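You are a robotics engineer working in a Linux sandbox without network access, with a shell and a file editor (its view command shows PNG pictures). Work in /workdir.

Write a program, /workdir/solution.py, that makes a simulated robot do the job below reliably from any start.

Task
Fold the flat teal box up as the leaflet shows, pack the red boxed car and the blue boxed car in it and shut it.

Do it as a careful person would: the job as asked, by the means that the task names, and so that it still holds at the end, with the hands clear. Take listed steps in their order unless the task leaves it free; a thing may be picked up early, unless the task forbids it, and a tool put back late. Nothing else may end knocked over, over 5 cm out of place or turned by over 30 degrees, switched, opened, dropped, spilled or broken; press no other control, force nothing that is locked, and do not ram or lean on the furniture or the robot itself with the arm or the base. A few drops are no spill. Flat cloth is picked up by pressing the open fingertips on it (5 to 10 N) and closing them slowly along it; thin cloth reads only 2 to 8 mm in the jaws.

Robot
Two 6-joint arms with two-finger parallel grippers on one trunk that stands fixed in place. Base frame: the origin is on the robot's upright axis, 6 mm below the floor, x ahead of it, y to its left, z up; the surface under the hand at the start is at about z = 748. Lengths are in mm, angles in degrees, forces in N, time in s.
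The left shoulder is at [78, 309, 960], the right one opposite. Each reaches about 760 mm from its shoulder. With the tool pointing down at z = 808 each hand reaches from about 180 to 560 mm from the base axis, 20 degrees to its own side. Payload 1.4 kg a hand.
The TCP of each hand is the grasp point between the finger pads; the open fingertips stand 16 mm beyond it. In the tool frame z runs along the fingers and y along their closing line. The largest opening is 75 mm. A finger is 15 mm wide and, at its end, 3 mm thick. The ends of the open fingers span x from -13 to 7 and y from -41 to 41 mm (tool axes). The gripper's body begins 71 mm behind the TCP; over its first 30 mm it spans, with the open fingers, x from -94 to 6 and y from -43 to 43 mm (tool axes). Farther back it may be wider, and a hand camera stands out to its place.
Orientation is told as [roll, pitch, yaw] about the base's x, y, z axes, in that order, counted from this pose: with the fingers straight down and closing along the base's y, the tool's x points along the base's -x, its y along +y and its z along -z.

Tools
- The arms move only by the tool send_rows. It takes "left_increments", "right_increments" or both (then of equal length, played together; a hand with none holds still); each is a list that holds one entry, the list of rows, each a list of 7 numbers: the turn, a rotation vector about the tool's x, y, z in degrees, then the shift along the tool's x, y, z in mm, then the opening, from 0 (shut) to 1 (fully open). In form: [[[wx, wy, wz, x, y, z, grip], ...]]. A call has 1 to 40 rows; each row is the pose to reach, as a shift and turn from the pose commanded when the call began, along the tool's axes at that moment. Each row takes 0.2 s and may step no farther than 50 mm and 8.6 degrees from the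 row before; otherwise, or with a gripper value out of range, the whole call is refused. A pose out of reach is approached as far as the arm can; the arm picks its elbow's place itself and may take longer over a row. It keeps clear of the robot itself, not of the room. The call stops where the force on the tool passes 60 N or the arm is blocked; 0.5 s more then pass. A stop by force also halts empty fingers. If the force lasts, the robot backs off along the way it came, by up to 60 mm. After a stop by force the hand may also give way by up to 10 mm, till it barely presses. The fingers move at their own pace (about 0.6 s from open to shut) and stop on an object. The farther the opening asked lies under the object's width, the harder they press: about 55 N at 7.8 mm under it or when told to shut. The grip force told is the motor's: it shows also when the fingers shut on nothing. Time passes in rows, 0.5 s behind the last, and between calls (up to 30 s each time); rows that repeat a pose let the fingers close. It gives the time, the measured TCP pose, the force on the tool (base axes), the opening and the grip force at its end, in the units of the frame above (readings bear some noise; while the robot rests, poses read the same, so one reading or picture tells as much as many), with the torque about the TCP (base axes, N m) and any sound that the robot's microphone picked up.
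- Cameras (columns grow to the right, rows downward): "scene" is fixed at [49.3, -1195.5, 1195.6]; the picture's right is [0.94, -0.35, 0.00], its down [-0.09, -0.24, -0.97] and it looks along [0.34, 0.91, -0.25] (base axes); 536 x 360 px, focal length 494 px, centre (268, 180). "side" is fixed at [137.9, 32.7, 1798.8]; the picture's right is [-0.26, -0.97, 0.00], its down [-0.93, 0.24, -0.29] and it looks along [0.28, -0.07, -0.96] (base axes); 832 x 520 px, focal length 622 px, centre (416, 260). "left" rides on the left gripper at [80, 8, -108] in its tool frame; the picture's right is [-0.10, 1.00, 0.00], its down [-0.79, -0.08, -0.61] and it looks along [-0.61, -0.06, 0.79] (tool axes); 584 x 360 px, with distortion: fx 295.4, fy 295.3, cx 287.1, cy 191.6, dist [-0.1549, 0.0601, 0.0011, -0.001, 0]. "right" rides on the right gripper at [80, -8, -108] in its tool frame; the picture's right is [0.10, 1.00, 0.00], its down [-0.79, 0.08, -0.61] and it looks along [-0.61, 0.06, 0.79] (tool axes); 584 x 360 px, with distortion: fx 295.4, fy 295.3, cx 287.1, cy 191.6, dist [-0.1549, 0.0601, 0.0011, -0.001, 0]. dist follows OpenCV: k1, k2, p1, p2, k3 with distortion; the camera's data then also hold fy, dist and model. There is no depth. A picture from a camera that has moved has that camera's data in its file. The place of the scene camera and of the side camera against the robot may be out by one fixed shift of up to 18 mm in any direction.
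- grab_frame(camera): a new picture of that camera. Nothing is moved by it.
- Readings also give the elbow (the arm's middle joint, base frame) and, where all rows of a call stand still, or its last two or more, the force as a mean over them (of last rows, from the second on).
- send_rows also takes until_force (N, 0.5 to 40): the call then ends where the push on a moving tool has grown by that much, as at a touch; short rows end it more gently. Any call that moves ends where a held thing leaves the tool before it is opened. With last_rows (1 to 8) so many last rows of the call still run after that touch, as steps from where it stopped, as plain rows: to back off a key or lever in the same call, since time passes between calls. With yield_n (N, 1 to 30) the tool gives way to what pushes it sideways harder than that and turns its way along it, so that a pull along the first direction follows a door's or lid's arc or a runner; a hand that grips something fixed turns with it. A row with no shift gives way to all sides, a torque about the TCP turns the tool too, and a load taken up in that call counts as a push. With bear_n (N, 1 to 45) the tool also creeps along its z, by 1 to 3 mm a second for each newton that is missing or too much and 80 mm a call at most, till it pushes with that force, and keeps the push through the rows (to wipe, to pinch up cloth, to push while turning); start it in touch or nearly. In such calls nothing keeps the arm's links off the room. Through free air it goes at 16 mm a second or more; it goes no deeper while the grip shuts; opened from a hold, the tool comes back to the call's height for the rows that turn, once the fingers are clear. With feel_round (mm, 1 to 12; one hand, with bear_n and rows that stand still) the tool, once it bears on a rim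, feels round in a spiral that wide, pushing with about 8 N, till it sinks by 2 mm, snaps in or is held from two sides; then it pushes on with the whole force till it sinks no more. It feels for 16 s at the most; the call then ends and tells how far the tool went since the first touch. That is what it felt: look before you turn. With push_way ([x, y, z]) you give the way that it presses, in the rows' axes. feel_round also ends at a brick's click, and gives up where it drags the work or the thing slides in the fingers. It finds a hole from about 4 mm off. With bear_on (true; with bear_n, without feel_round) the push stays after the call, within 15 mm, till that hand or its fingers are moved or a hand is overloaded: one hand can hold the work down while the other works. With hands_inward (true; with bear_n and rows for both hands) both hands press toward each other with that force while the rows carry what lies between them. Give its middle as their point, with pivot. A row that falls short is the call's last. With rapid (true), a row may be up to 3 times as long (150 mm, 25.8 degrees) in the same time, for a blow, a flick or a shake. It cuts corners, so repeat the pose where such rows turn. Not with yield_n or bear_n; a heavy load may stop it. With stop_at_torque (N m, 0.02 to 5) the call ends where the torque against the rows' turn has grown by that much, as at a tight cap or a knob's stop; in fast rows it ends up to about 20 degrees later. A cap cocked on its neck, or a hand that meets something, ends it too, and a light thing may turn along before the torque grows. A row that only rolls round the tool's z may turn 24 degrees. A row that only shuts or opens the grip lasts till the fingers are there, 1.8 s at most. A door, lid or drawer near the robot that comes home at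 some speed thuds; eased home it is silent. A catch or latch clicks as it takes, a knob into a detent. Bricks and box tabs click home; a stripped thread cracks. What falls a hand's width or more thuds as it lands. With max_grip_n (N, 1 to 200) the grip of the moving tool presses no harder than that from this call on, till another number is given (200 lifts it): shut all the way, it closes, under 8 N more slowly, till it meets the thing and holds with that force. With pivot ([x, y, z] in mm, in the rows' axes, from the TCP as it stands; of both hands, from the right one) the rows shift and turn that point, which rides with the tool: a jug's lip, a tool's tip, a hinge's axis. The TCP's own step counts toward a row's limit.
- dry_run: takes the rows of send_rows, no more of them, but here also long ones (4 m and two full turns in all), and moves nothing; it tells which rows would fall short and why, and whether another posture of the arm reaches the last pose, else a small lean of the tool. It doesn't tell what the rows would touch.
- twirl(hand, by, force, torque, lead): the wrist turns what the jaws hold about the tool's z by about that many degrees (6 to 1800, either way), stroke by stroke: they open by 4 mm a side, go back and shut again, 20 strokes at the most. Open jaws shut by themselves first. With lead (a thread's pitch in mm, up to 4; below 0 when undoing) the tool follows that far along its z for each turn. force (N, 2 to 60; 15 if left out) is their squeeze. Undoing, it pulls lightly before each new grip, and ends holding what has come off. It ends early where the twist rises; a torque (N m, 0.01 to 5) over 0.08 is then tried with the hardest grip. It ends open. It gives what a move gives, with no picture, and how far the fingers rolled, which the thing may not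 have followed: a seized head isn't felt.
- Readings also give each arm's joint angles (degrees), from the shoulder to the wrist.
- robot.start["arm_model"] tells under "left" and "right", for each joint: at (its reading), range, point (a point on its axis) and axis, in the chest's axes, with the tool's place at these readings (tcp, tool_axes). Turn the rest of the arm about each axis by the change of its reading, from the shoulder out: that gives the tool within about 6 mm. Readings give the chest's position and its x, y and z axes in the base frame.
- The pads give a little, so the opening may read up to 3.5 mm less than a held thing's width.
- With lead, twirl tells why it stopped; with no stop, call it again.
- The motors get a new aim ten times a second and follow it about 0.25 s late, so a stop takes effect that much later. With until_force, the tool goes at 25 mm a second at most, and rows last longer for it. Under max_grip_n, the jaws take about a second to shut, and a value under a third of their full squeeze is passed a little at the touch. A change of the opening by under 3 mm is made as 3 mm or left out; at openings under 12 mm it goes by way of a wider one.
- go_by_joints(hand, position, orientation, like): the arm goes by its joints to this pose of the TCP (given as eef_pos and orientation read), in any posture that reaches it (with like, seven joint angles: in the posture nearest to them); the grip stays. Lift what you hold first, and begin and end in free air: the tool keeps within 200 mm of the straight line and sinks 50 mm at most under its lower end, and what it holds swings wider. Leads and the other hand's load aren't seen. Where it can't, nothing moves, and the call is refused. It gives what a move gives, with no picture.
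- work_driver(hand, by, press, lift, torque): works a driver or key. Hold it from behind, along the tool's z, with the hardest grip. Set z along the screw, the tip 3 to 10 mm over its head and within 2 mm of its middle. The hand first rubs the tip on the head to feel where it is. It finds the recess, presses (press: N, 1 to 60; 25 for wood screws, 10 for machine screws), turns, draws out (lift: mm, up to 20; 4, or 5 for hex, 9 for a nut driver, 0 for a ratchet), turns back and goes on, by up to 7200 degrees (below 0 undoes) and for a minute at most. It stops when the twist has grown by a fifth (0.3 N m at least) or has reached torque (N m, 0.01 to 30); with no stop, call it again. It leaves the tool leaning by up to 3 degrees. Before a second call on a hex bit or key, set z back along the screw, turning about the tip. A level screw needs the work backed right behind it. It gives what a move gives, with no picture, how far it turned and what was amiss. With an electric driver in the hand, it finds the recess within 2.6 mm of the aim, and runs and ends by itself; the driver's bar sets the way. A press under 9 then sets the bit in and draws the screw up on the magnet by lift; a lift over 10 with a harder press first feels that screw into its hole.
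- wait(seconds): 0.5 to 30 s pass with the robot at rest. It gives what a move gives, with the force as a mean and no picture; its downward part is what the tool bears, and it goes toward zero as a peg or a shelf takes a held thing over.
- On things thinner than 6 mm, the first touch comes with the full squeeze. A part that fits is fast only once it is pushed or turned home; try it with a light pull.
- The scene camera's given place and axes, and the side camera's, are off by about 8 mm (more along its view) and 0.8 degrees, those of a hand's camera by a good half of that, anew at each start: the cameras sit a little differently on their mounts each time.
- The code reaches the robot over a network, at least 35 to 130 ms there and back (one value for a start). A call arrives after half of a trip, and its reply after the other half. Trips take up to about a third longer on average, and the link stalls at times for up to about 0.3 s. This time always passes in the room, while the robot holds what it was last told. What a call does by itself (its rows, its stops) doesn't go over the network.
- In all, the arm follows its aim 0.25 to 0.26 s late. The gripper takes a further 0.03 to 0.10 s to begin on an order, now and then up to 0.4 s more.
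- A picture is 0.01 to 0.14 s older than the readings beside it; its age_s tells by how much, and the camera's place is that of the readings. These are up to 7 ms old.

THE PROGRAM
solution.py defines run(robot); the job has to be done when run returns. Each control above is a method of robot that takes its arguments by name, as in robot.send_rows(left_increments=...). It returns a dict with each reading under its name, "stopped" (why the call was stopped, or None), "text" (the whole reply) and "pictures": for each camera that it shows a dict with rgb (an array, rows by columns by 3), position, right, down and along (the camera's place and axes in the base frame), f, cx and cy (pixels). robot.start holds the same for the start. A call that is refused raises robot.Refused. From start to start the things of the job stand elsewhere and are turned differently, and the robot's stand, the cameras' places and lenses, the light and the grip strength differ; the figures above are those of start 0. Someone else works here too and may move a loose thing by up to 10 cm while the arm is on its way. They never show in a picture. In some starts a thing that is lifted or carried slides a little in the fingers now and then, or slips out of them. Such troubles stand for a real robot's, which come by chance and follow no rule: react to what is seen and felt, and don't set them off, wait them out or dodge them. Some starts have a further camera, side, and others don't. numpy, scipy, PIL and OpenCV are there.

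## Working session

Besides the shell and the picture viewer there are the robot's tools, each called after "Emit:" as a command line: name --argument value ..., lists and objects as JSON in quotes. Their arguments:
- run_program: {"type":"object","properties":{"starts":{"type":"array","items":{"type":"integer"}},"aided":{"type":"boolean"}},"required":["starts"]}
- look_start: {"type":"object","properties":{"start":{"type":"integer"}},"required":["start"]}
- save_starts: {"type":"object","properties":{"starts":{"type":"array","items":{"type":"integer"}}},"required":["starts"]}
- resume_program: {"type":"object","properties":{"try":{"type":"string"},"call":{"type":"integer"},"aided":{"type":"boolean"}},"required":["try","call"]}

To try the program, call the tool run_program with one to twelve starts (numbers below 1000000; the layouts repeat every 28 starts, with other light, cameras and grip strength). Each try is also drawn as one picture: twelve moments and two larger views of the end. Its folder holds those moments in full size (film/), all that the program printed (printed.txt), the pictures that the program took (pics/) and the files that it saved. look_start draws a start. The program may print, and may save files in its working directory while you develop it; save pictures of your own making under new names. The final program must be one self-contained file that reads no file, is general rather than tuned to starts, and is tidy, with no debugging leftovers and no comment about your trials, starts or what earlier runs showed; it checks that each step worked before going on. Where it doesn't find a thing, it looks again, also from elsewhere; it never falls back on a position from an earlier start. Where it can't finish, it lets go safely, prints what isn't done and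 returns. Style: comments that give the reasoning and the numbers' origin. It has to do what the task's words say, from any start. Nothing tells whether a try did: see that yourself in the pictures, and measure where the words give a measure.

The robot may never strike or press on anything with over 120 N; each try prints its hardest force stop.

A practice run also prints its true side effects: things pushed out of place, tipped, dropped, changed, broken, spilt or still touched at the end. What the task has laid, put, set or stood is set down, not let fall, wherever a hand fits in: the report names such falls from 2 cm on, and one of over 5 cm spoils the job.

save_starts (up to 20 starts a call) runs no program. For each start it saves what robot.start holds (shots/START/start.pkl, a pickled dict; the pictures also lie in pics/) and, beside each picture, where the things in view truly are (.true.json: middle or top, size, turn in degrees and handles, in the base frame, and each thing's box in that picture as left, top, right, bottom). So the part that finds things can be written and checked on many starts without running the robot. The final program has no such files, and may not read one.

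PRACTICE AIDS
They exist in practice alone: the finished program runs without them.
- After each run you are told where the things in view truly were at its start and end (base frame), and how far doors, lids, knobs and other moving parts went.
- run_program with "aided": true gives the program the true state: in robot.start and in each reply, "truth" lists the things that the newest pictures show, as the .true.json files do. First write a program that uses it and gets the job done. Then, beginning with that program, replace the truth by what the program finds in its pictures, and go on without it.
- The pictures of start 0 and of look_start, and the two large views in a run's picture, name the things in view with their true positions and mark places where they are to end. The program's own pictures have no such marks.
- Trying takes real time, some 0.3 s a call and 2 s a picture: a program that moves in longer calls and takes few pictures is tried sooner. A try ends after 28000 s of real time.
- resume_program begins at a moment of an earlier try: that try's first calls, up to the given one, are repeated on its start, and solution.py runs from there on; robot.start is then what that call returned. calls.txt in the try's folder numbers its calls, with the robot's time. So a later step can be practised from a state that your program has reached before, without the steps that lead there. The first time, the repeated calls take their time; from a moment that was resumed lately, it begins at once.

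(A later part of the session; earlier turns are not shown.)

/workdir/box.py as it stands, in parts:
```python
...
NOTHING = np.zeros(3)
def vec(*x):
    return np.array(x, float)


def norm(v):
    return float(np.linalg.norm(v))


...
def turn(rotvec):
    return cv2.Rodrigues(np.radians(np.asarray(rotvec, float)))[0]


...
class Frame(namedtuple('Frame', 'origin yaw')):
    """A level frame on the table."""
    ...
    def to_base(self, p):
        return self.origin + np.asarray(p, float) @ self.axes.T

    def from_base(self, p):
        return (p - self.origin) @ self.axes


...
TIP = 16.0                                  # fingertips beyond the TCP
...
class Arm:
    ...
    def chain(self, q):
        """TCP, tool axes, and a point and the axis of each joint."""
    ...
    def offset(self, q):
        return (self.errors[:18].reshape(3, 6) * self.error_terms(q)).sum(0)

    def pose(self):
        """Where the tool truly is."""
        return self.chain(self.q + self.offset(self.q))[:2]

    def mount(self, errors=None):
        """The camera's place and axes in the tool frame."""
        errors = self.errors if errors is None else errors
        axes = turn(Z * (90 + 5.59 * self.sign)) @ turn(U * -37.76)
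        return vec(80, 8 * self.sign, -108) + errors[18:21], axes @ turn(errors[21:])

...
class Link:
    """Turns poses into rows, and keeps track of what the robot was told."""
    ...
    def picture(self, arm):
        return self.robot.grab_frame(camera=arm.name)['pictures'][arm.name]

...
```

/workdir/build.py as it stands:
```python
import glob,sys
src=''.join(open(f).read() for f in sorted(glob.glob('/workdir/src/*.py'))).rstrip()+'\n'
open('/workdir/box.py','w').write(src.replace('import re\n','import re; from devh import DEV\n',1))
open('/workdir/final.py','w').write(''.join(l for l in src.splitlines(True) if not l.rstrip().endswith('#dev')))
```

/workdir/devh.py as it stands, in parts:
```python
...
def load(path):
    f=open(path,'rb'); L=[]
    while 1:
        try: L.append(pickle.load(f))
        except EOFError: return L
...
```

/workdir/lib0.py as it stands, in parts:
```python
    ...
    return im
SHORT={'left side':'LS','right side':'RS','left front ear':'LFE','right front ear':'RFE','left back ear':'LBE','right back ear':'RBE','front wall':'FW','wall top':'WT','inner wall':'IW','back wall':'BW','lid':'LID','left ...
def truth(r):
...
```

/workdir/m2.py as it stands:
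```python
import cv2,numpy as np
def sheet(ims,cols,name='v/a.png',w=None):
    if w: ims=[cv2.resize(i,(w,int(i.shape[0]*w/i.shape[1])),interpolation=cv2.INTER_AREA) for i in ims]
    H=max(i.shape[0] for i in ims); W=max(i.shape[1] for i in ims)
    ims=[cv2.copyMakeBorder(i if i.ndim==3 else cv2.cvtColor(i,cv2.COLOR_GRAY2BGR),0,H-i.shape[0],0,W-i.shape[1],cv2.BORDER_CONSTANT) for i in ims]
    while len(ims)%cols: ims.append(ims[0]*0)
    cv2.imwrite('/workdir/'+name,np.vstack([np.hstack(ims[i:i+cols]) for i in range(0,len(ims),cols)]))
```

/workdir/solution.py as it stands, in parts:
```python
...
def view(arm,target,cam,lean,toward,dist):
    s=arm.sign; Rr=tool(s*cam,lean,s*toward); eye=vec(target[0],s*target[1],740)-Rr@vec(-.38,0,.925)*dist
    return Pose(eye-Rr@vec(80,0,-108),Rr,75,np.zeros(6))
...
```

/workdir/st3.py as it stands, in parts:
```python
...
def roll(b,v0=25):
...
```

View /workdir/v/b.png

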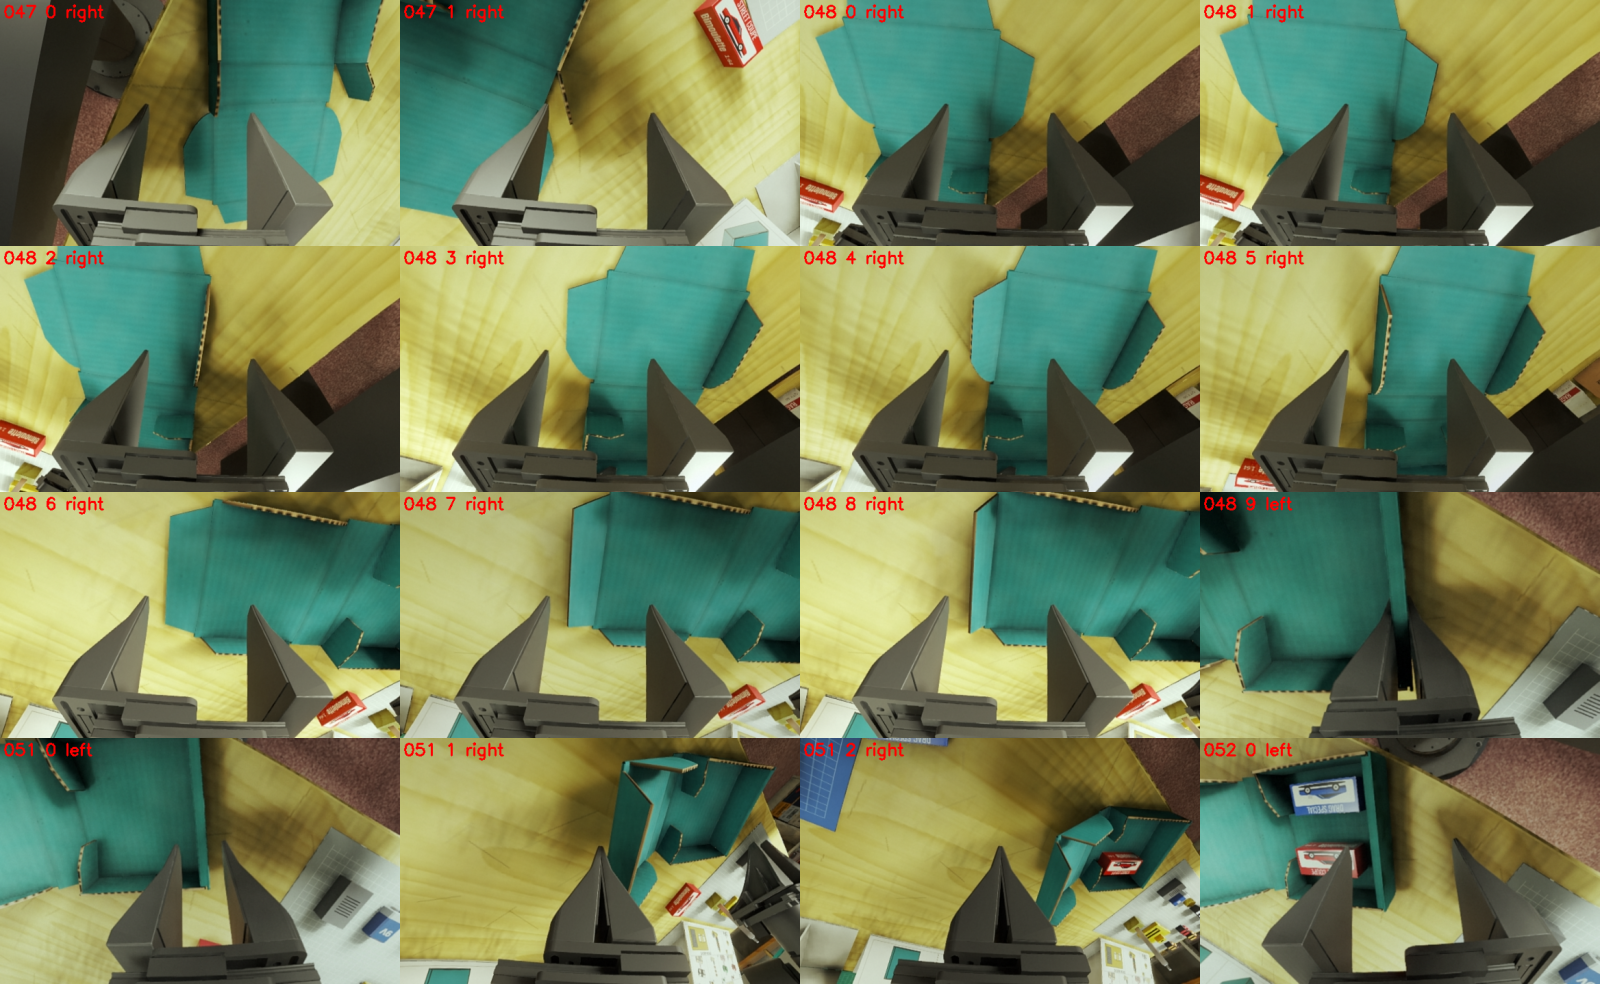

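```bash
cd /workdir && cat > src/c_model.py <<'E'

# --------------------------------------------------------- model of the box

CARD = 3.0


class Panel:
    """A convex piece of card, hinged on its parent along a line that lies
    `hinge` mm from the origin toward `out`.  Positive angles fold it up."""

    def __init__(self, parent, out, hinge, outline):
        self.parent, self.out, self.hinge = parent, out, hinge
        self.pivot, self.axis = out * hinge + Z * CARD / 2, np.cross(out, Z)
        self.corners = np.c_[outline, np.zeros(len(outline))]
        self.length = (self.corners @ out).max() - hinge
        self.sides = np.roll(self.corners, -1, axis=0) - self.corners
        normals = np.cross(self.sides, Z) / np.linalg.norm(self.sides, axis=1, keepdims=True)
        normals *= np.sign(normals[0] @ (self.corners[0] - self.corners.mean(0)))
        self.normals = np.vstack([normals, Z, -Z])
        self.limits = np.r_[np.sum(normals * self.corners, axis=1), CARD, 0]

    def covers(self, points):
        return np.all(points @ self.normals[:-2].T <= self.limits[:-2], axis=-1)


def cut_pattern():
    """The blank, as measured in rectified close-ups."""
    def both(*half):
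        return list(half) + [(u, -v) for u, v in half[::-1]]

    panels = {
        'floor': Panel(None, U, 0, both((69, 76.5), (-69, 76.5))),
        'front wall': Panel('floor', -U, 69, both((-69, 77.3), (-111.9, 77.3))),
        'wall top': Panel('front wall', -U, 111.9, both((-111.9, 74), (-118.8, 74))),
        'inner wall': Panel('wall top', -U, 118.8, both((-118.8, 74), (-160.3, 71.5))),
        'back wall': Panel('floor', U, 69, both((69, 76.5), (112.1, 76.5))),
        'lid': Panel('back wall', U, 112.1, both((112.1, 72.3), (240.5, 72.3))),
        'flap': Panel('lid', U, 240.5, both((240.5, 67), (276.3, 55))),
    }
    for side, s in (('left', 1), ('right', -1)):
        wall = side + ' wall'
        for name, parent, out, hinge, outline in (
                (' wall', 'floor', s * V, 76.5, [(-66.5, 76.5), (66.5, 76.5), (66.5, 120), (-66.5, 120)]),
                (' front ear', wall, -U, 65.6, [(-65.6, 80), (-65.6, 118.2), (-102, 118.2), (-121, 108), (-121, 80)]),
                (' back ear', wall, U, 65.6, [(65.6, 80), (65.6, 118), (98, 118), (116.3, 108), (116.3, 80)]),
                (' tab', 'inner wall', -U, 160.3, [(-160.3, 59.5), (-163.2, 59.5), (-163.2, 25.5), (-160.3, 25.5)]),
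                (' wing', 'lid', s * V, 71.8, [(120, 71.8), (234, 71.8), (222, 106.8), (157, 106.8),
                                               (145, 100.5), (135, 94), (126, 85.5), (121.5, 79)])):
            panels[side + name] = Panel(parent, out, hinge, np.array(outline) * (1, s))
    return panels


def lineage(name):
    return [name] + lineage(PANELS[name].parent) if name else []


def teal_faces(panel):
    """Both faces and the creases are teal; cut edges show the brown flutes."""
    beside = panel.corners + panel.sides / 2 + panel.normals[:-2]
    return np.r_[np.any([other.covers(beside) for other in PANELS.values()], axis=0), True, True]


def edge_samples(pitch=4):
    """Panel number, place and direction of points along every edge."""
    samples = [(k, corner + side * t + Z * z, side / norm(side))
               for k, panel in enumerate(PANELS.values())
               for corner, side in zip(panel.corners, panel.sides)
               for t in np.linspace(0, 1, int(norm(side) / pitch) + 2)[1:-1]
               for z in (0, CARD)]
    return map(np.array, zip(*samples))


PANELS = cut_pattern()
NAMES = list(PANELS)
TEAL_FACES = [teal_faces(panel) for panel in PANELS.values()]
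TURNS_WITH = np.array([[hinge in lineage(name) for hinge in NAMES] for name in NAMES])
EDGE_PANEL, EDGE_POINT, EDGE_WAY = edge_samples()


class Shape:
    """The panels in the box frame, at given crease angles."""

    def __init__(self, angles):
        self.places = {None: (np.eye(3), NOTHING)}
        for name, panel in PANELS.items():
            R, t = self.places[panel.parent]
            folded = R @ turn(panel.axis * angles.get(name, 0))
            self.places[name] = folded, t + (R - folded) @ panel.pivot
        self.R, self.t = (np.array([self.places[name][k] for name in NAMES]) for k in (0, 1))

    def spot(self, name, reach, along, z):
        """The point of a panel `reach` from its crease and `along` that crease,
        z above its outer face; and the way in which folding moves it."""
        panel, (R, t) = PANELS[name], self.places[name]
        return R @ (panel.out * (panel.hinge + reach) + abs(panel.axis) * along + Z * z) + t, R[:, 2]

    def cast(self, eye, points):
        """For the rays from the eye through the points: whether they first
        meet teal, and where they meet card (1 is at the point)."""
        teal, depth = np.zeros(len(points), bool), np.full(len(points), np.inf)
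        for panel, faces, R, t in zip(PANELS.values(), TEAL_FACES, self.R, self.t):
            normals = panel.normals @ R.T
            rate = normals @ (points - eye).T + 1e-9
            cross = (panel.limits - normals @ (eye - t))[:, None] / rate
            entries = np.where(rate < 0, cross, 0)
            entry = entries.max(0)
            hit = (entry < np.where(rate > 0, cross, np.inf).min(0)) & (entry < depth)
            teal[hit], depth[hit] = faces[entries[:, hit].argmax(0)], entry[hit]
        return teal, depth

    def edges(self, eye, width, wanted):
        """The wanted edge samples that the eye sees between teal and something
        else, both at least `width` radians wide: their numbers, places and
        directions, and the way from the teal side to the other."""
        points = np.einsum('nij,nj->ni', self.R[EDGE_PANEL], EDGE_POINT) + self.t[EDGE_PANEL]
        index = np.flatnonzero(wanted(points))
        points, ways = points[index], np.einsum('nij,nj->ni', self.R[EDGE_PANEL[index]], EDGE_WAY[index])
        distance = np.linalg.norm(points - eye, axis=1)
        across = np.cross(ways, points - eye)
        across /= np.linalg.norm(across, axis=1, keepdims=True)
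        offsets = np.array([-width * distance, -0.2 + 0 * distance, 0.2 + 0 * distance, width * distance])
        teal, depth = (a.reshape(4, -1) for a in
                       self.cast(eye, (points + offsets[..., None] * across).reshape(-1, 3)))
        keep = ((teal[0] == teal[1]) & (teal[1] != teal[2]) & (teal[2] == teal[3])
                & (depth[1:3].min(0) > 1 - 2 / distance))
        across[teal[2]] *= -1
        return index[keep], points[keep], ways[keep], across[keep]

E
cat > src/d_view.py <<'E'

# ----------------------------------------------------------- seeing the box

Fit = namedtuple('Fit', 'frame angles axes origin covariance found share seen')
# Outline of a finger: z, x of its back, its thickness (tool frame).
FINGER = ((17, -7, 3), (-20, -42, 12), (-58, -94, 29))
# Balls that cover a hand: x, z (tool frame) and radius.
HAND_BALLS = ((-20, -25, 45), (-44, -65, 62), (-44, -130, 42), (-44, -180, 45), (85, -120, 28), (35, -140, 25))
# How far a fit may stray from the expected tilts, yaw (degrees) and x, y, z.
CALIBRATED = vec(.3, .3, 4, 12, 12, 1.2)
UNCALIBRATED = vec(10, 10, 10, 60, 60, 60)


class View:
    """A hand camera's picture, with the camera's place at that moment."""

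    def __init__(self, arm, picture):
        self.arm, self.q, self.lens = arm, arm.q, picture
        (p, R), (place, axes) = arm.pose(), arm.mount()
        self.eye, self.axes, self.tip = p + R @ place, R @ axes, p + TIP * R[:, 2]
        self.rgb = picture['rgb'].astype(np.float32)
        r, g, b = np.moveaxis(cv2.GaussianBlur(self.rgb, (0, 0), 0.6), 2, 0)
        self.cyan = (g + b) / 2 - r
        # +1 on teal in any light; -1 on wood, grey and the blue car.
        teal = (self.cyan - 2.5 * np.maximum(b - 1.3 * g, 0)) / (r + g + b + 30)
        self.teal = np.clip((teal - 0.055) / 0.045, -1, 1)
        self.free = self.not_robot()

    def in_lens(self, points):
        """Pixels of points in the camera's frame; far off for those out of view."""
        k1, k2, p1, p2, _ = self.lens['dist']
        depth = np.maximum(points[..., 2], 1e-3)
        x, y = points[..., 0] / depth, points[..., 1] / depth
        rr = np.minimum(x * x + y * y, 3)
        x, y = np.clip(x, -9, 9), np.clip(y, -9, 9)
        radial = 1 + rr * (k1 + k2 * rr) + 2 * (p1 * y + p2 * x)
        return np.stack([self.lens['f'] * (x * radial + p2 * rr) + self.lens['cx'] - 0.5,
                         self.lens['fy'] * (y * radial + p1 * rr) + self.lens['cy'] - 0.5], axis=-1)

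    def pixels(self, points):
        return self.in_lens((points - self.eye) @ self.axes)

    @staticmethod
    def lookup(image, pixels):
        column, row = np.moveaxis(np.rint(pixels).astype(int), -1, 0)
        return image[row.clip(0, image.shape[0] - 1), column.clip(0, image.shape[1] - 1)]

    def not_robot(self):
        free = np.zeros(self.teal.shape, np.uint8)
        free[1:300, 1:-1] = 1               # the gripper's body fills the rows below
        for arm in self.arm.link.arms:
            p, R, joints, _ = arm.chain(arm.q + arm.offset(arm.q))
            for s in (-1, 1):
                finger = np.array([(x, s * (arm.width / 2 + y), z) for z, back, thick in FINGER
                                   for x in (back, 7) for y in (0, thick)]) @ R.T + p
                if ((finger - self.eye) @ self.axes[:, 2]).min() > 30:
                    cv2.fillConvexPoly(free, cv2.convexHull(self.pixels(finger).astype(np.int32)), 0)
            balls = [(p + R @ vec(x, 0, z), radius) for x, z, radius in HAND_BALLS]
            balls += [(centre, 40) for centre in np.linspace(joints[2], joints[3], 6)]
            for centre, radius in balls if arm is not self.arm else ():
                depth = (centre - self.eye) @ self.axes[:, 2]
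                if depth > radius:
                    cv2.circle(free, self.pixels(centre).astype(int).tolist(),
                               int(1.15 * radius * self.lens['f'] / depth), 0, -1)
        return cv2.erode(free, np.ones((9, 9), np.uint8)) > 0

    def normals(self, points, ways, across):
        pixels = self.pixels(points)
        normals = (self.pixels(points + ways) - pixels)[:, ::-1] * (1, -1)
        normals *= np.sum(normals * (self.pixels(points + across) - pixels), axis=1, keepdims=True)
        return pixels, normals / (np.linalg.norm(normals, axis=1, keepdims=True) + 1e-12)

    @staticmethod
    def drops(image, pixels, normals, offsets):
        """By how much the image falls over 2 px, at offsets along the normals."""
        at = pixels[:, None] + normals[:, None] * offsets[..., None]
        before, after = (map_coordinates(image, np.moveaxis(at + s * normals[:, None], 2, 0)[::-1],
                                         order=1, mode='nearest') for s in (-1, 1))
        return before - after

    def find_edges(self, pixels, normals, reach):
        """Offsets along the normals to where the teal ends, and which were found."""
        offsets = np.arange(-reach, reach + 0.1, 0.5)
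        drops = self.drops(self.teal, pixels, normals, offsets)
        drops *= self.lookup(self.free, pixels[:, None] + normals[:, None] * offsets[:, None])
        best = np.argmax(drops * np.exp(-0.5 * (offsets / reach) ** 2), axis=1)
        # The unscaled colour difference tells the exact place: blur doesn't shift it.
        near = offsets[best, None] + np.arange(-2, 2.1, 0.5)
        weights = self.drops(self.cyan, pixels, normals, near)
        weights = np.maximum(weights - 0.6 * weights.max(1, keepdims=True), 1e-6)
        return np.sum(weights * near, 1) / weights.sum(1), drops[np.arange(len(best)), best] > 0.6

    def match(self, shape, axes, origin, reach, panels=True):
        """The model's edges in view, and where the picture has them."""
        index, points, ways, across = shape.edges(
            (self.eye - origin) @ axes, 1.7 / self.lens['f'],
            lambda points: panels & self.lookup(self.free, self.pixels(points @ axes.T + origin)))
        points = points @ axes.T + origin
        pixels, normals = self.normals(points, ways @ axes.T, across @ axes.T)
        return (index, points, pixels, normals) + self.find_edges(pixels, normals, reach)

    def search(self, frame, angles, reach, swing, step):
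        """The frame within `reach` and `swing` that has most teal just inside
        the box's outline and least just outside, with that score."""
        eye, margin = frame.from_base(self.eye), 1.1 * step
        _, points, _, across = Shape(angles).edges(eye, margin / norm(eye), lambda points: points[:, 0] < np.inf)
        every = len(points) // 90 + 1
        probes = np.array([points - margin * across, points + margin * across])[:, ::every]
        grid = np.arange(-reach, reach + 0.1, step)
        shifts = np.array([(x, y, 0) for x in grid for y in grid])
        teal, best = cv2.GaussianBlur(self.teal, (0, 0), 1.5) * self.free, []
        for yaw in np.linspace(-swing, swing, 2 * int(swing / step * 2) + 1):
            turned = Frame(frame.origin, frame.yaw + yaw)
            inside, outside = self.lookup(teal, self.pixels(turned.to_base(probes)[:, None] + shifts[:, None]))
            # An outline across plain card or plain table counts against a place.
            scores = (np.sum(inside - outside - 0.6 * abs(inside * outside), axis=1)
                      - np.linalg.norm(shifts, axis=1) / step / 3 - abs(yaw) / step)
            best.append((scores.max(), Frame(frame.origin + shifts[scores.argmax()], turned.yaw)))
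        return max(best, key=lambda b: b[0])

    def scan(self, fit, name, low, high):
        """The angle of one crease at which most edges are where they should be."""
        k = NAMES.index(name)
        panels = (TURNS_WITH[:, k] | TURNS_WITH[k])[EDGE_PANEL]

        def score(angle):
            offsets, found = self.match(Shape({**fit.angles, name: angle}), fit.axes, fit.origin, 4, panels)[4:]
            return np.sum(found * np.exp(-0.5 * (offsets / 2) ** 2) - 0.35) - 0.01 * abs(angle - fit.angles[name])

        return max(np.arange(low, high + 1, 4.0), key=score)

    def fit(self, frame, angles, spread=CALIBRATED, play=None, reaches=(10, 6, 4, 2.5, 2.5), skip=()):
        """Refine the box's pose and crease angles on the edges.  `play` tells by
        how much each crease may have changed; panels in `skip` are left out.
        The pose turns about the fingertip, where it has to be right."""
        spread = np.r_[spread, [(play or {}).get(name, 0.01) for name in NAMES]]
        panels = ~TURNS_WITH[:, [NAMES.index(name) for name in skip]].any(1)[EDGE_PANEL]
        x = np.zeros(len(spread))

        def state():
            R = turn(x[:3])
            return (R @ frame.axes, self.tip + R @ (frame.origin - self.tip) + x[3:6],
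                    {name: angles.get(name, 0) + change for name, change in zip(NAMES, x[6:])})

        for reach in reaches:
            axes, origin, now = state()
            shape = Shape(now)
            index, points, pixels, normals, offsets, found = self.match(shape, axes, origin, reach, panels)
            # Pixels that an edge shifts per mm that its point moves, then per unknown.
            rate = np.array([np.sum((self.pixels(points + e) - pixels) * normals, 1) for e in np.eye(3)]).T
            J = [np.radians(np.cross(points - self.tip, rate)), rate]
            for k, panel in enumerate(PANELS.values()):
                pivot = axes @ (shape.R[k] @ panel.pivot + shape.t[k]) + origin
                J.append(np.radians(np.cross(points - pivot, rate) @ axes @ shape.R[k] @ panel.axis)
                         * TURNS_WITH[EDGE_PANEL[index], k])
            J, change = np.column_stack(J), np.zeros(len(x))
            for scale in (1, 0.5, 0.25, 0.25):
                # Neighbouring samples share their errors: each counts as good to 2 px.
                weights = found / (1 + ((offsets - J @ change) / (scale * reach)) ** 2) / 2 ** 2
                covariance = np.linalg.inv((J.T * weights) @ J + np.diag(spread ** -2))
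                change = covariance @ ((J.T * weights) @ offsets - x / spread ** 2)
            x += change
        good = found & (abs(offsets - J @ change) < 1.3)
        axes, origin, now = state()
        yaw = frame.yaw + x[2]
        level = Frame(self.tip - turn(Z * yaw) @ axes.T @ (self.tip - origin), yaw)
        seen = {name: (np.sum(good[EDGE_PANEL[index] == k]), np.sum(EDGE_PANEL[index] == k))
                for k, name in enumerate(NAMES)}
        return Fit(level, now, axes, origin, covariance, good.sum(), good.sum() / max(len(good), 1), seen)

E
cat > vt.py <<'E'
"""offline helpers for the vision code"""
import sys; sys.path.insert(0,'/workdir')
from box import *
from devh import *
from m2 import sheet
import time
class FakeRobot:
    def __init__(s,start): s.start=start
def link(run): return Link(FakeRobot(load(f'/workdir/runs/{run}/start.pkl')[0]))
LONG={'LS':'left wall','RS':'right wall','LFE':'left front ear','RFE':'right front ear','LBE':'left back ear','RBE':'right back ear','FW':'front wall','WT':'wall top','IW':'inner wall','BW':'back wall','LID':'lid','LW':'left wing','RW':'right wing','FL':'flap'}
def draw(v,f,k=2,text=''):
    im=cv2.resize(v.rgb[:,:,::-1].astype(np.uint8),None,fx=k,fy=k,interpolation=cv2.INTER_CUBIC)
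    if f is not None:
        i,P,px,n,off,found=v.match(Shape(f.angles),f.axes,f.origin,2.5)
        for p,o,g in zip(px,off,found): cv2.circle(im,tuple((((p+.5)*k-.5)*16).astype(int).tolist()),20,(255,255,255) if g and abs(o)<1.3 else (0,0,255),-1,cv2.LINE_AA,4)
    cs,_=cv2.findContours(cv2.resize(v.free.astype(np.uint8),None,fx=k,fy=k),1,1); cv2.drawContours(im,cs,-1,(255,0,255),1)
    cv2.putText(im,text,(5,int(345*k)),0,.55*k,(0,255,255),2)
    return im
E
cat > t1.py <<'E'
from vt import *
ims=[]
for s in (27,14,11,12,13,3):
    l=link(f'053_start{s}'); L=load(f'runs/053_start{s}/looks.pkl'); A={a.name:a for a in l.arms}
    for d in L:
        for e in L:
            if e['k']==0: A[e['h']].q=e['q']
        if d['k']>5: continue
        a=A[d['h']]; a.q=d['q']; t=time.time(); v=View(a,d['c'])
        c=sorted([v.search(Frame(vec(390,0,740),y),{},200,30,12) for y in range(-120,181,60)],key=lambda b:-b[0]); t1=time.time()
        f=v.fit(c[0][1],{},UNCALIBRATED,reaches=(24,16,12,8,5,2.5,2.5))
        b=d['box']; print(s,d['h'],d['k'],f'{c[0][0]:.0f} {c[1][0]:.0f} t{t1-t:.2f} {time.time()-t1:.2f}',f.found,round(f.share,2),f.origin-b[:3],round(f.frame.yaw-b[3],1),np.sqrt(np.diag(f.covariance))[:6].round(2).tolist())
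        if f.share<.8: ims.append(draw(v,f,text=f'{s} {d["h"]} {d["k"]}'))
if ims: sheet(ims[:9],3,w=584)
E
python build.py && python t1.py
```

```text
27 left 0 55 43 t0.60 0.04 223 0.92 [ -9.1  -1.1 -14. ] -0.8 [0.38, 0.23, 0.18, 1.36, 0.73, 2.97]
27 left 1 62 46 t0.61 0.04 277 0.99 [ -7.6   6.4 -12.4] -0.9 [0.35, 0.24, 0.18, 1.66, 1.29, 1.41]
27 left 2 90 59 t0.51 0.05 318 0.88 [-12.3   3.3  -7.5] -0.6 [0.22, 0.21, 0.13, 1.27, 0.78, 0.69]
27 left 3 55 40 t0.66 0.04 220 0.96 [ -0.4  12.5 -11.2] -1.0 [0.51, 0.23, 0.15, 1.61, 2.36, 0.71]
27 left 4 48 43 t0.64 0.04 209 0.91 [  2.    7.6 -12.3] -1.0 [0.45, 0.17, 0.15, 0.7, 1.23, 0.75]
27 left 5 45 41 t0.67 0.05 247 0.99 [ -1.1  -1.1 -10.2] -0.6 [0.16, 0.13, 0.17, 0.8, 0.36, 0.45]
27 right 0 70 57 t0.59 0.04 240 0.99 [ 5.4 -9.8 -9.8] -0.4 [0.17, 0.25, 0.22, 1.89, 0.94, 1.48]
27 right 1 87 76 t0.64 0.05 292 0.88 [ 8.8 -2.3 -1.2] -0.2 [0.2, 0.24, 0.18, 1.62, 0.78, 0.97]
27 right 2 91 64 t0.60 0.04 285 0.91 [ 5.1 -0.1 -1.7] -0.0 [0.23, 0.2, 0.14, 1.19, 0.64, 0.98]
27 right 3 60 45 t0.60 0.04 194 0.85 [ 9.8 -2.  -0.3] -0.3 [0.46, 0.34, 0.29, 2.03, 1.7, 1.97]
27 right 4 62 50 t0.62 0.04 238 0.8 [7.5 5.2 5.9] -0.2 [0.16, 0.21, 0.12, 0.65, 0.49, 0.62]
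27 right 5 77 62 t0.58 0.04 224 0.87 [6.4 3.9 3.2] -0.9 [0.14, 0.11, 0.13, 0.67, 0.38, 0.39]
14 left 0 51 22 t0.56 0.04 239 0.93 [15.9 -6.8 16.7] 2.0 [0.2, 0.44, 0.17, 1.4, 1.17, 3.01]
14 left 1 56 37 t0.60 0.05 245 0.92 [  5.2 -11.5  13.7] 2.1 [0.2, 0.47, 0.17, 1.33, 1.16, 2.52]
14 left 2 63 44 t0.56 0.04 308 0.88 [ 2.5 -8.  12.3] 2.5 [0.21, 0.35, 0.11, 1.42, 0.73, 0.96]
14 left 3 60 32 t0.61 0.05 267 0.92 [  2.9 -10.9  13.2] 2.1 [0.2, 0.27, 0.15, 0.54, 0.94, 1.64]
14 left 4 46 30 t0.57 0.04 246 0.91 [  1.1 -10.7  10.3] 2.4 [0.16, 0.24, 0.11, 0.62, 0.62, 0.44]
14 left 5 52 29 t0.63 0.05 147 0.62 [  3.4 -34.2  12.8] 2.1 [0.22, 0.55, 0.25, 1.66, 1.75, 0.41]
14 right 0 74 71 t0.66 0.05 245 0.92 [19.9  8.3  4.4] -0.6 [0.28, 0.27, 0.25, 1.54, 1.5, 2.67]
14 right 1 82 54 t0.67 0.05 266 0.92 [12.7 19.6  4.7] -0.5 [0.21, 0.27, 0.18, 0.84, 1.37, 1.63]
14 right 2 58 37 t0.61 0.04 234 0.91 [ 5.1 17.1  1.2] -0.8 [0.37, 0.4, 0.17, 1.44, 1.26, 2.0]
14 right 3 77 49 t0.64 0.04 251 0.9 [13.5 15.5  4.1] -0.6 [0.24, 0.21, 0.19, 0.59, 1.63, 0.88]
14 right 4 49 26 t0.61 0.04 179 0.83 [ 8.8 18.4 -0.3] -0.8 [0.23, 0.24, 0.17, 0.47, 1.1, 0.79]
14 right 5 57 42 t0.66 0.05 220 0.87 [ 5.5 16.2  3.9] -0.6 [0.15, 0.22, 0.14, 0.47, 0.61, 0.74]
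11 left 0 87 69 t0.65 0.05 301 0.97 [-8.4 -4.8 -0.5] -2.2 [0.21, 0.23, 0.19, 1.32, 0.92, 1.77]
11 left 1 90 59 t0.69 0.05 292 0.93 [-2.9 -5.4  2.5] -2.2 [0.23, 0.28, 0.16, 1.32, 0.81, 1.35]
11 left 2 67 40 t0.63 0.04 214 0.84 [ 0.8 -1.   2.1] -2.0 [0.35, 0.39, 0.27, 2.5, 0.98, 1.28]
11 left 3 69 42 t0.64 0.05 249 0.92 [-2.3 -8.4  3.3] -2.4 [0.54, 0.24, 0.14, 1.2, 1.72, 1.08]
11 left 4 64 52 t0.66 0.04 234 0.82 [-3.  -3.6  2.6] -2.1 [0.19, 0.19, 0.14, 0.65, 0.49, 0.58]
11 left 5 82 63 t0.61 0.05 208 0.86 [-1.   1.7  2. ] -1.8 [0.13, 0.11, 0.13, 0.68, 0.35, 0.35]
11 right 0 67 49 t0.62 0.04 206 1.0 [ 6.8  5.1 -0.5] -1.2 [0.31, 0.25, 0.25, 1.77, 1.25, 3.13]
11 right 1 87 60 t0.65 0.06 290 0.94 [ 1.8  7.  -2. ] -1.0 [0.3, 0.18, 0.18, 1.09, 0.82, 2.08]
11 right 2 81 56 t0.64 0.05 269 0.92 [ 0.5  5.6 -1.4] -1.4 [0.24, 0.22, 0.19, 1.58, 0.61, 1.39]
11 right 3 72 46 t0.61 0.05 284 0.93 [ 2.   3.6 -2.1] -1.0 [0.38, 0.17, 0.11, 0.97, 1.15, 1.34]
11 right 4 57 38 t0.65 0.04 206 0.91 [ 0.8  4.5 -1. ] -1.0 [0.5, 0.14, 0.17, 0.8, 1.04, 1.12]
11 right 5 73 65 t0.68 0.05 253 0.99 [0.9 6.  1.6] -1.2 [0.15, 0.13, 0.15, 0.72, 0.31, 0.41]
12 left 0 56 53 t0.59 0.04 183 0.91 [-8.1 -3.9  5.6] 0.9 [0.77, 0.45, 0.18, 2.58, 0.8, 6.91]
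12 left 1 69 67 t0.65 0.04 274 0.99 [-11.4   0.6   4.5] 0.7 [0.35, 0.2, 0.17, 1.44, 1.17, 1.69]
12 left 2 85 81 t0.56 0.05 296 0.94 [-6.   4.2  6.3] 1.0 [0.24, 0.23, 0.17, 1.44, 0.91, 1.08]
12 left 3 57 57 t0.58 0.04 246 1.0 [-10.8  -2.7   4.9] 0.6 [0.35, 0.29, 0.14, 1.4, 1.38, 1.05]
12 left 4 57 52 t0.56 0.04 200 0.93 [-9.5  1.6  3.8] 0.7 [0.36, 0.33, 0.12, 2.61, 1.11, 0.66]
12 left 5 57 53 t0.59 0.04 227 0.84 [-7.2  6.3  1.8] 0.6 [0.19, 0.14, 0.17, 0.8, 0.38, 0.5]
12 right 0 85 75 t0.57 0.05 242 0.92 [  0.8 -10.2   7.2] -0.8 [0.18, 0.24, 0.2, 1.66, 0.9, 1.17]
12 right 1 83 75 t0.62 0.05 273 0.87 [ 1.7 -5.9  8.5] -0.5 [0.23, 0.2, 0.14, 1.21, 1.06, 0.72]
12 right 2 67 66 t0.59 0.04 251 0.89 [11.5 -4.1  8.1] -0.8 [0.35, 0.23, 0.17, 1.28, 1.11, 1.07]
12 right 3 59 53 t0.62 0.04 204 0.89 [-8.3  1.   8. ] -0.6 [0.37, 0.32, 0.19, 1.05, 1.63, 0.95]
12 right 4 66 57 t0.60 0.04 211 0.83 [-5.4 -2.   9.6] -0.6 [0.16, 0.2, 0.14, 0.62, 0.67, 0.53]
12 right 5 65 60 t0.62 0.04 195 0.9 [ 4.3 -7.7  7.5] -0.9 [0.17, 0.17, 0.21, 1.11, 0.69, 0.55]
13 left 0 63 51 t0.57 0.04 209 0.92 [ 6.5  3.5 -6.4] -0.6 [0.33, 0.41, 0.27, 2.17, 1.06, 3.66]
13 left 1 87 75 t0.62 0.05 271 0.87 [ 8.8 -4.9 -2.5] -0.8 [0.25, 0.21, 0.17, 1.48, 0.94, 1.03]
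13 left 2 82 61 t0.63 0.05 292 0.94 [ 8.1 -8.4 -4.3] -0.6 [0.3, 0.19, 0.14, 1.09, 0.96, 1.15]
13 left 3 52 52 t0.62 0.04 214 0.97 [ 5.9 -2.6 -2.4] -0.9 [0.44, 0.3, 0.22, 1.15, 1.77, 1.26]
13 left 4 62 52 t0.63 0.05 233 0.78 [ 5.1 -9.7  0.6] -0.8 [0.18, 0.23, 0.14, 0.75, 0.63, 0.67]
13 left 5 78 69 t0.57 0.05 207 0.81 [ 7.1 -9.7  3.3] -0.4 [0.15, 0.1, 0.16, 0.64, 0.43, 0.42]
13 right 0 54 50 t0.62 0.04 162 0.89 [16.9  2.7  9. ] -2.3 [1.39, 0.38, 0.26, 2.16, 0.7, 11.99]
13 right 1 66 51 t0.59 0.04 254 0.98 [ 6.5 12.3 11.1] -2.1 [0.33, 0.21, 0.19, 1.65, 0.94, 1.52]
13 right 2 87 64 t0.58 0.05 297 0.93 [10.   9.1  7.1] -2.3 [0.21, 0.22, 0.16, 1.37, 0.79, 0.86]
13 right 3 53 48 t0.58 0.04 227 1.0 [ 1.3 17.7 10.4] -2.0 [0.4, 0.28, 0.17, 1.35, 1.4, 1.09]
13 right 4 51 39 t0.64 0.05 191 0.89 [-3.5 12.3 12.5] -2.0 [0.36, 0.14, 0.13, 0.67, 0.78, 0.81]
13 right 5 44 39 t0.58 0.05 242 0.97 [-1.7  6.7 13. ] -2.2 [0.17, 0.12, 0.15, 0.68, 0.29, 0.45]
3 left 0 87 62 t0.55 0.05 278 0.87 [ 8.6 -3.1  6. ] 0.7 [0.18, 0.22, 0.18, 1.44, 0.77, 1.22]
3 left 1 79 75 t0.60 0.05 255 0.89 [ 3.8 -9.9  4.1] 0.5 [0.26, 0.25, 0.21, 1.46, 1.29, 0.85]
3 left 2 70 50 t0.64 0.05 229 0.83 [ 4.8 -9.4  2.1] 0.8 [0.28, 0.3, 0.21, 1.97, 0.95, 0.76]
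3 left 3 57 40 t0.62 0.04 217 0.9 [ -0.1 -10.2   2.5] 0.5 [0.51, 0.24, 0.19, 1.3, 2.11, 0.75]
3 left 4 70 55 t0.61 0.05 237 0.81 [-0.1 -7.7  2.6] 0.7 [0.18, 0.21, 0.13, 0.68, 0.55, 0.6]
3 left 5 82 60 t0.55 0.04 209 0.83 [ 3.6 -4.3  5.6] 0.6 [0.13, 0.12, 0.12, 0.7, 0.45, 0.37]
3 right 0 61 47 t0.54 0.04 176 1.0 [20.1 -1.2 -0.7] -3.0 [0.5, 0.31, 0.27, 2.01, 1.11, 5.09]
3 right 1 93 65 t0.55 0.05 328 0.94 [11.2  7.2  2.3] -2.6 [0.27, 0.18, 0.16, 1.2, 0.72, 1.74]
3 right 2 81 58 t0.58 0.04 271 0.9 [13.5  6.4 -0.4] -2.9 [0.22, 0.26, 0.2, 1.86, 0.66, 1.09]
3 right 3 61 43 t0.54 0.04 249 1.0 [ 3.9 10.1  2.5] -2.7 [0.38, 0.27, 0.13, 1.74, 1.19, 1.56]
3 right 4 59 41 t0.57 0.04 205 0.9 [-0.1  8.3  1.5] -2.7 [0.49, 0.14, 0.17, 0.82, 1.06, 1.12]
3 right 5 74 66 t0.56 0.04 248 0.99 [3.1 8.5 3.1] -2.7 [0.16, 0.13, 0.16, 0.74, 0.34, 0.45]
```

```bash
cd /workdir && cat > t2.py <<'E'
from vt import *
ims=[]
for s,h,k in ((14,'left',5),(13,'left',4),(3,'left',5),(27,'right',4)):
    l=link(f'053_start{s}'); L=load(f'runs/053_start{s}/looks.pkl'); A={a.name:a for a in l.arms}
    for e in L:
        if e['k']==0: A[e['h']].q=e['q']
    d=[d for d in L if (d['h'],d['k'])==(h,k)][0]
    a=A[d['h']]; a.q=d['q']; v=View(a,d['c'])
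    c=sorted([v.search(Frame(vec(390,0,740),y),{},200,30,12) for y in range(-120,181,60)],key=lambda b:-b[0]); t1=time.time()
    f=v.fit(c[0][1],{},UNCALIBRATED,reaches=(24,16,12,8,5,2.5,2.5)); print(c[0],d['box'])
    ims.append(draw(v,f,text=f'{s} {d["h"]} {d["k"]}'))
sheet(ims[:9],2,w=900)
E
python t2.py
```

```text
(np.float64(51.5437065866279), Frame(origin=array([514., -92., 740.]), yaw=np.float64(-72.0))) [494.0, -13.0, 741.0, -76.0, 0]
(np.float64(61.8254862828028), Frame(origin=array([322., -20., 740.]), yaw=np.float64(24.0))) [307.0, -11.0, 739.0, 25.0, 0]
(np.float64(81.97217932798802), Frame(origin=array([358.,  40., 740.]), yaw=np.float64(18.0))) [362.0, 52.0, 741.0, 17.0, 0]
(np.float64(62.083301535937615), Frame(origin=array([370.,  40., 740.]), yaw=np.float64(-18.0))) [352.0, 36.0, 745.0, -19.0, 0]
```

View /workdir/v/a.png

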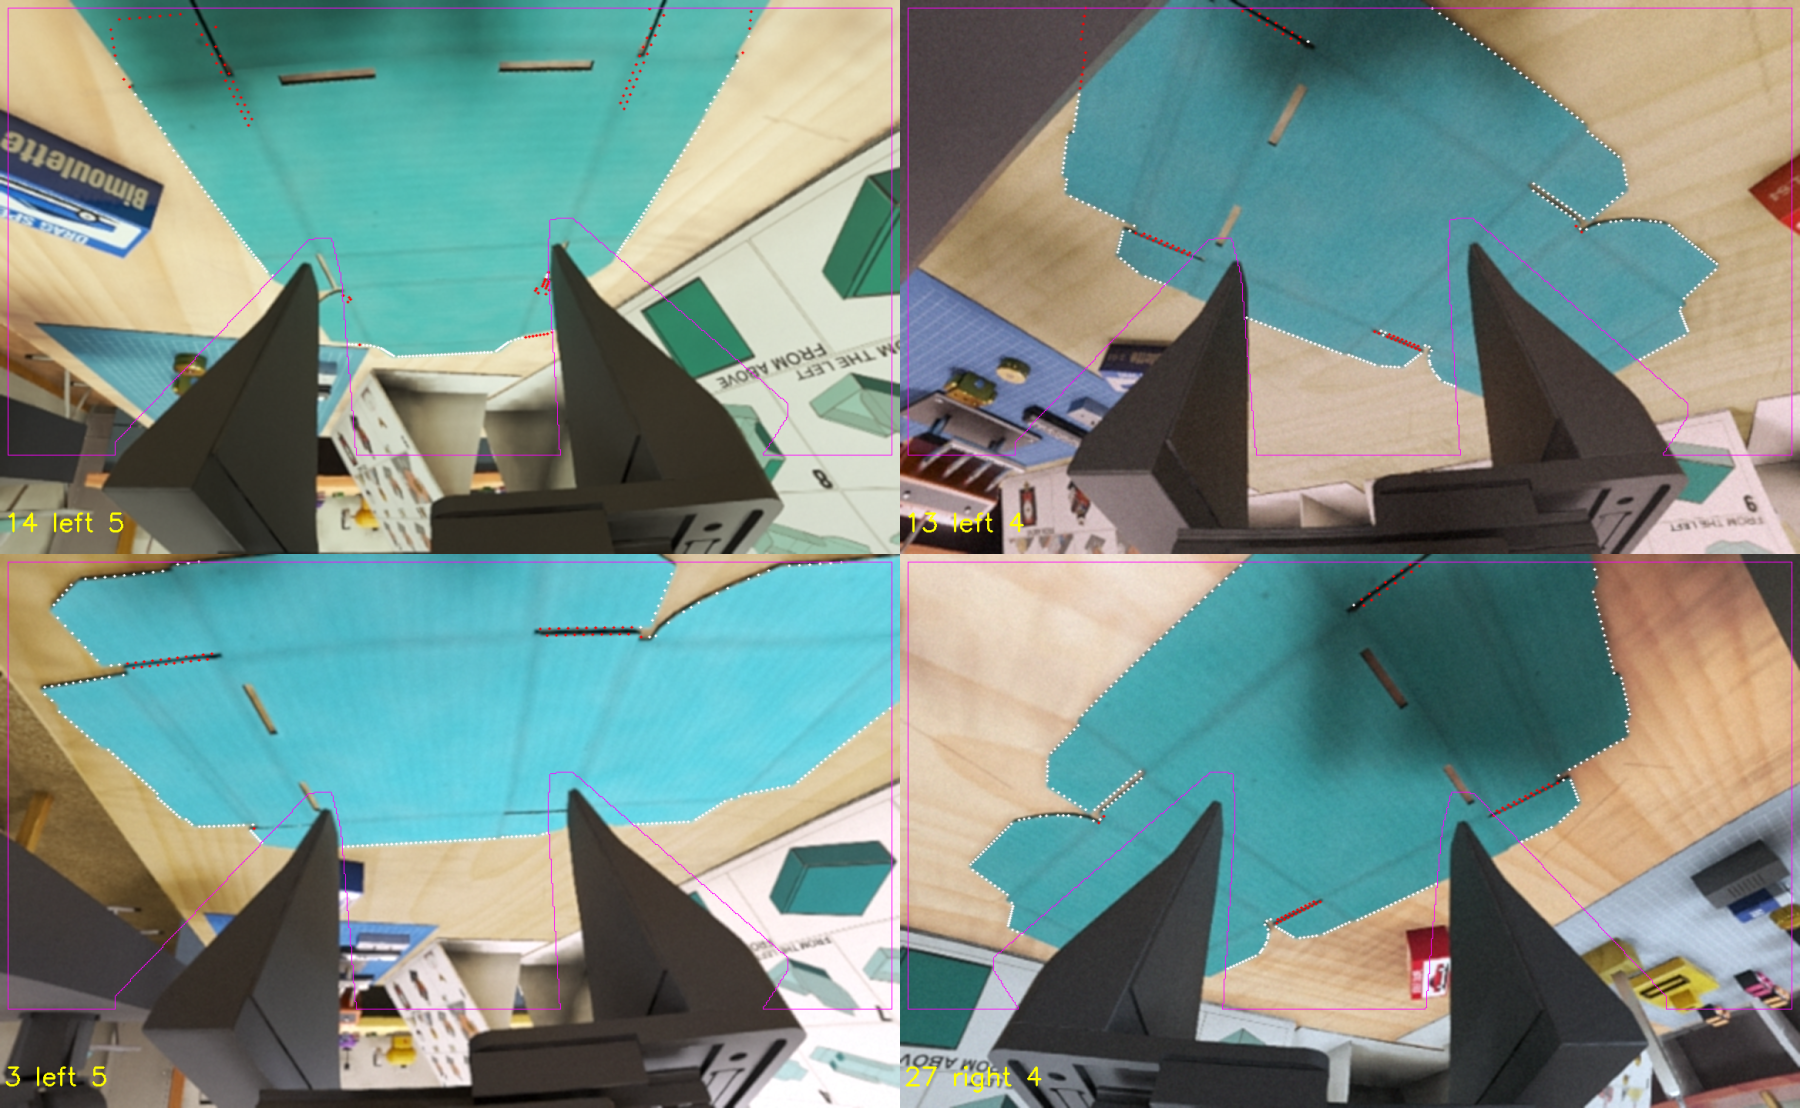

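```bash
cd /workdir && cat > t3.py <<'E'
from vt import *
acc=0;n=0
X,Y=np.meshgrid(np.arange(-75,-45,.125),np.arange(-80,80,.125))
for s in (27,11,12,13,3):
    l=link(f'053_start{s}'); L=load(f'runs/053_start{s}/looks.pkl'); A={a.name:a for a in l.arms}
    for d in L:
        if d['k'] not in(4,5): continue
        a=A[d['h']]; a.q=d['q']; v=View(a,d['c']); b=d['box']
        c=v.search(Frame(vec(*b[:3]),b[3]),{},60,6,6); f=v.fit(c[1],{},UNCALIBRATED,reaches=(24,16,12,8,5,2.5,2.5))
        px=v.pixels(np.dstack([X,Y,X*0+3])@f.axes.T+f.origin); m=v.lookup(v.free,px)
        acc=acc+m*map_coordinates(v.cyan,[px[...,1],px[...,0]],order=1); n=n+m
I=acc/np.maximum(n,1)
for sg in(1,-1):
    p=I[(abs(Y[:,0]-sg*42)<10)].mean(0); th=(p.max()+p.min())/2; k=np.where(p<th)[0]; print(X[0,k[0]],X[0,k[-1]])
    p=I[:,k[len(k)//2]]; k=np.where((p<th)&(abs(Y[:,0]-sg*42)<28))[0]; print(Y[k[0],0],Y[k[-1],0])
E
python t3.py
```

```text
-64.625 -59.625
23.875 60.375
-64.625 -59.625
-60.25 -24.0
```

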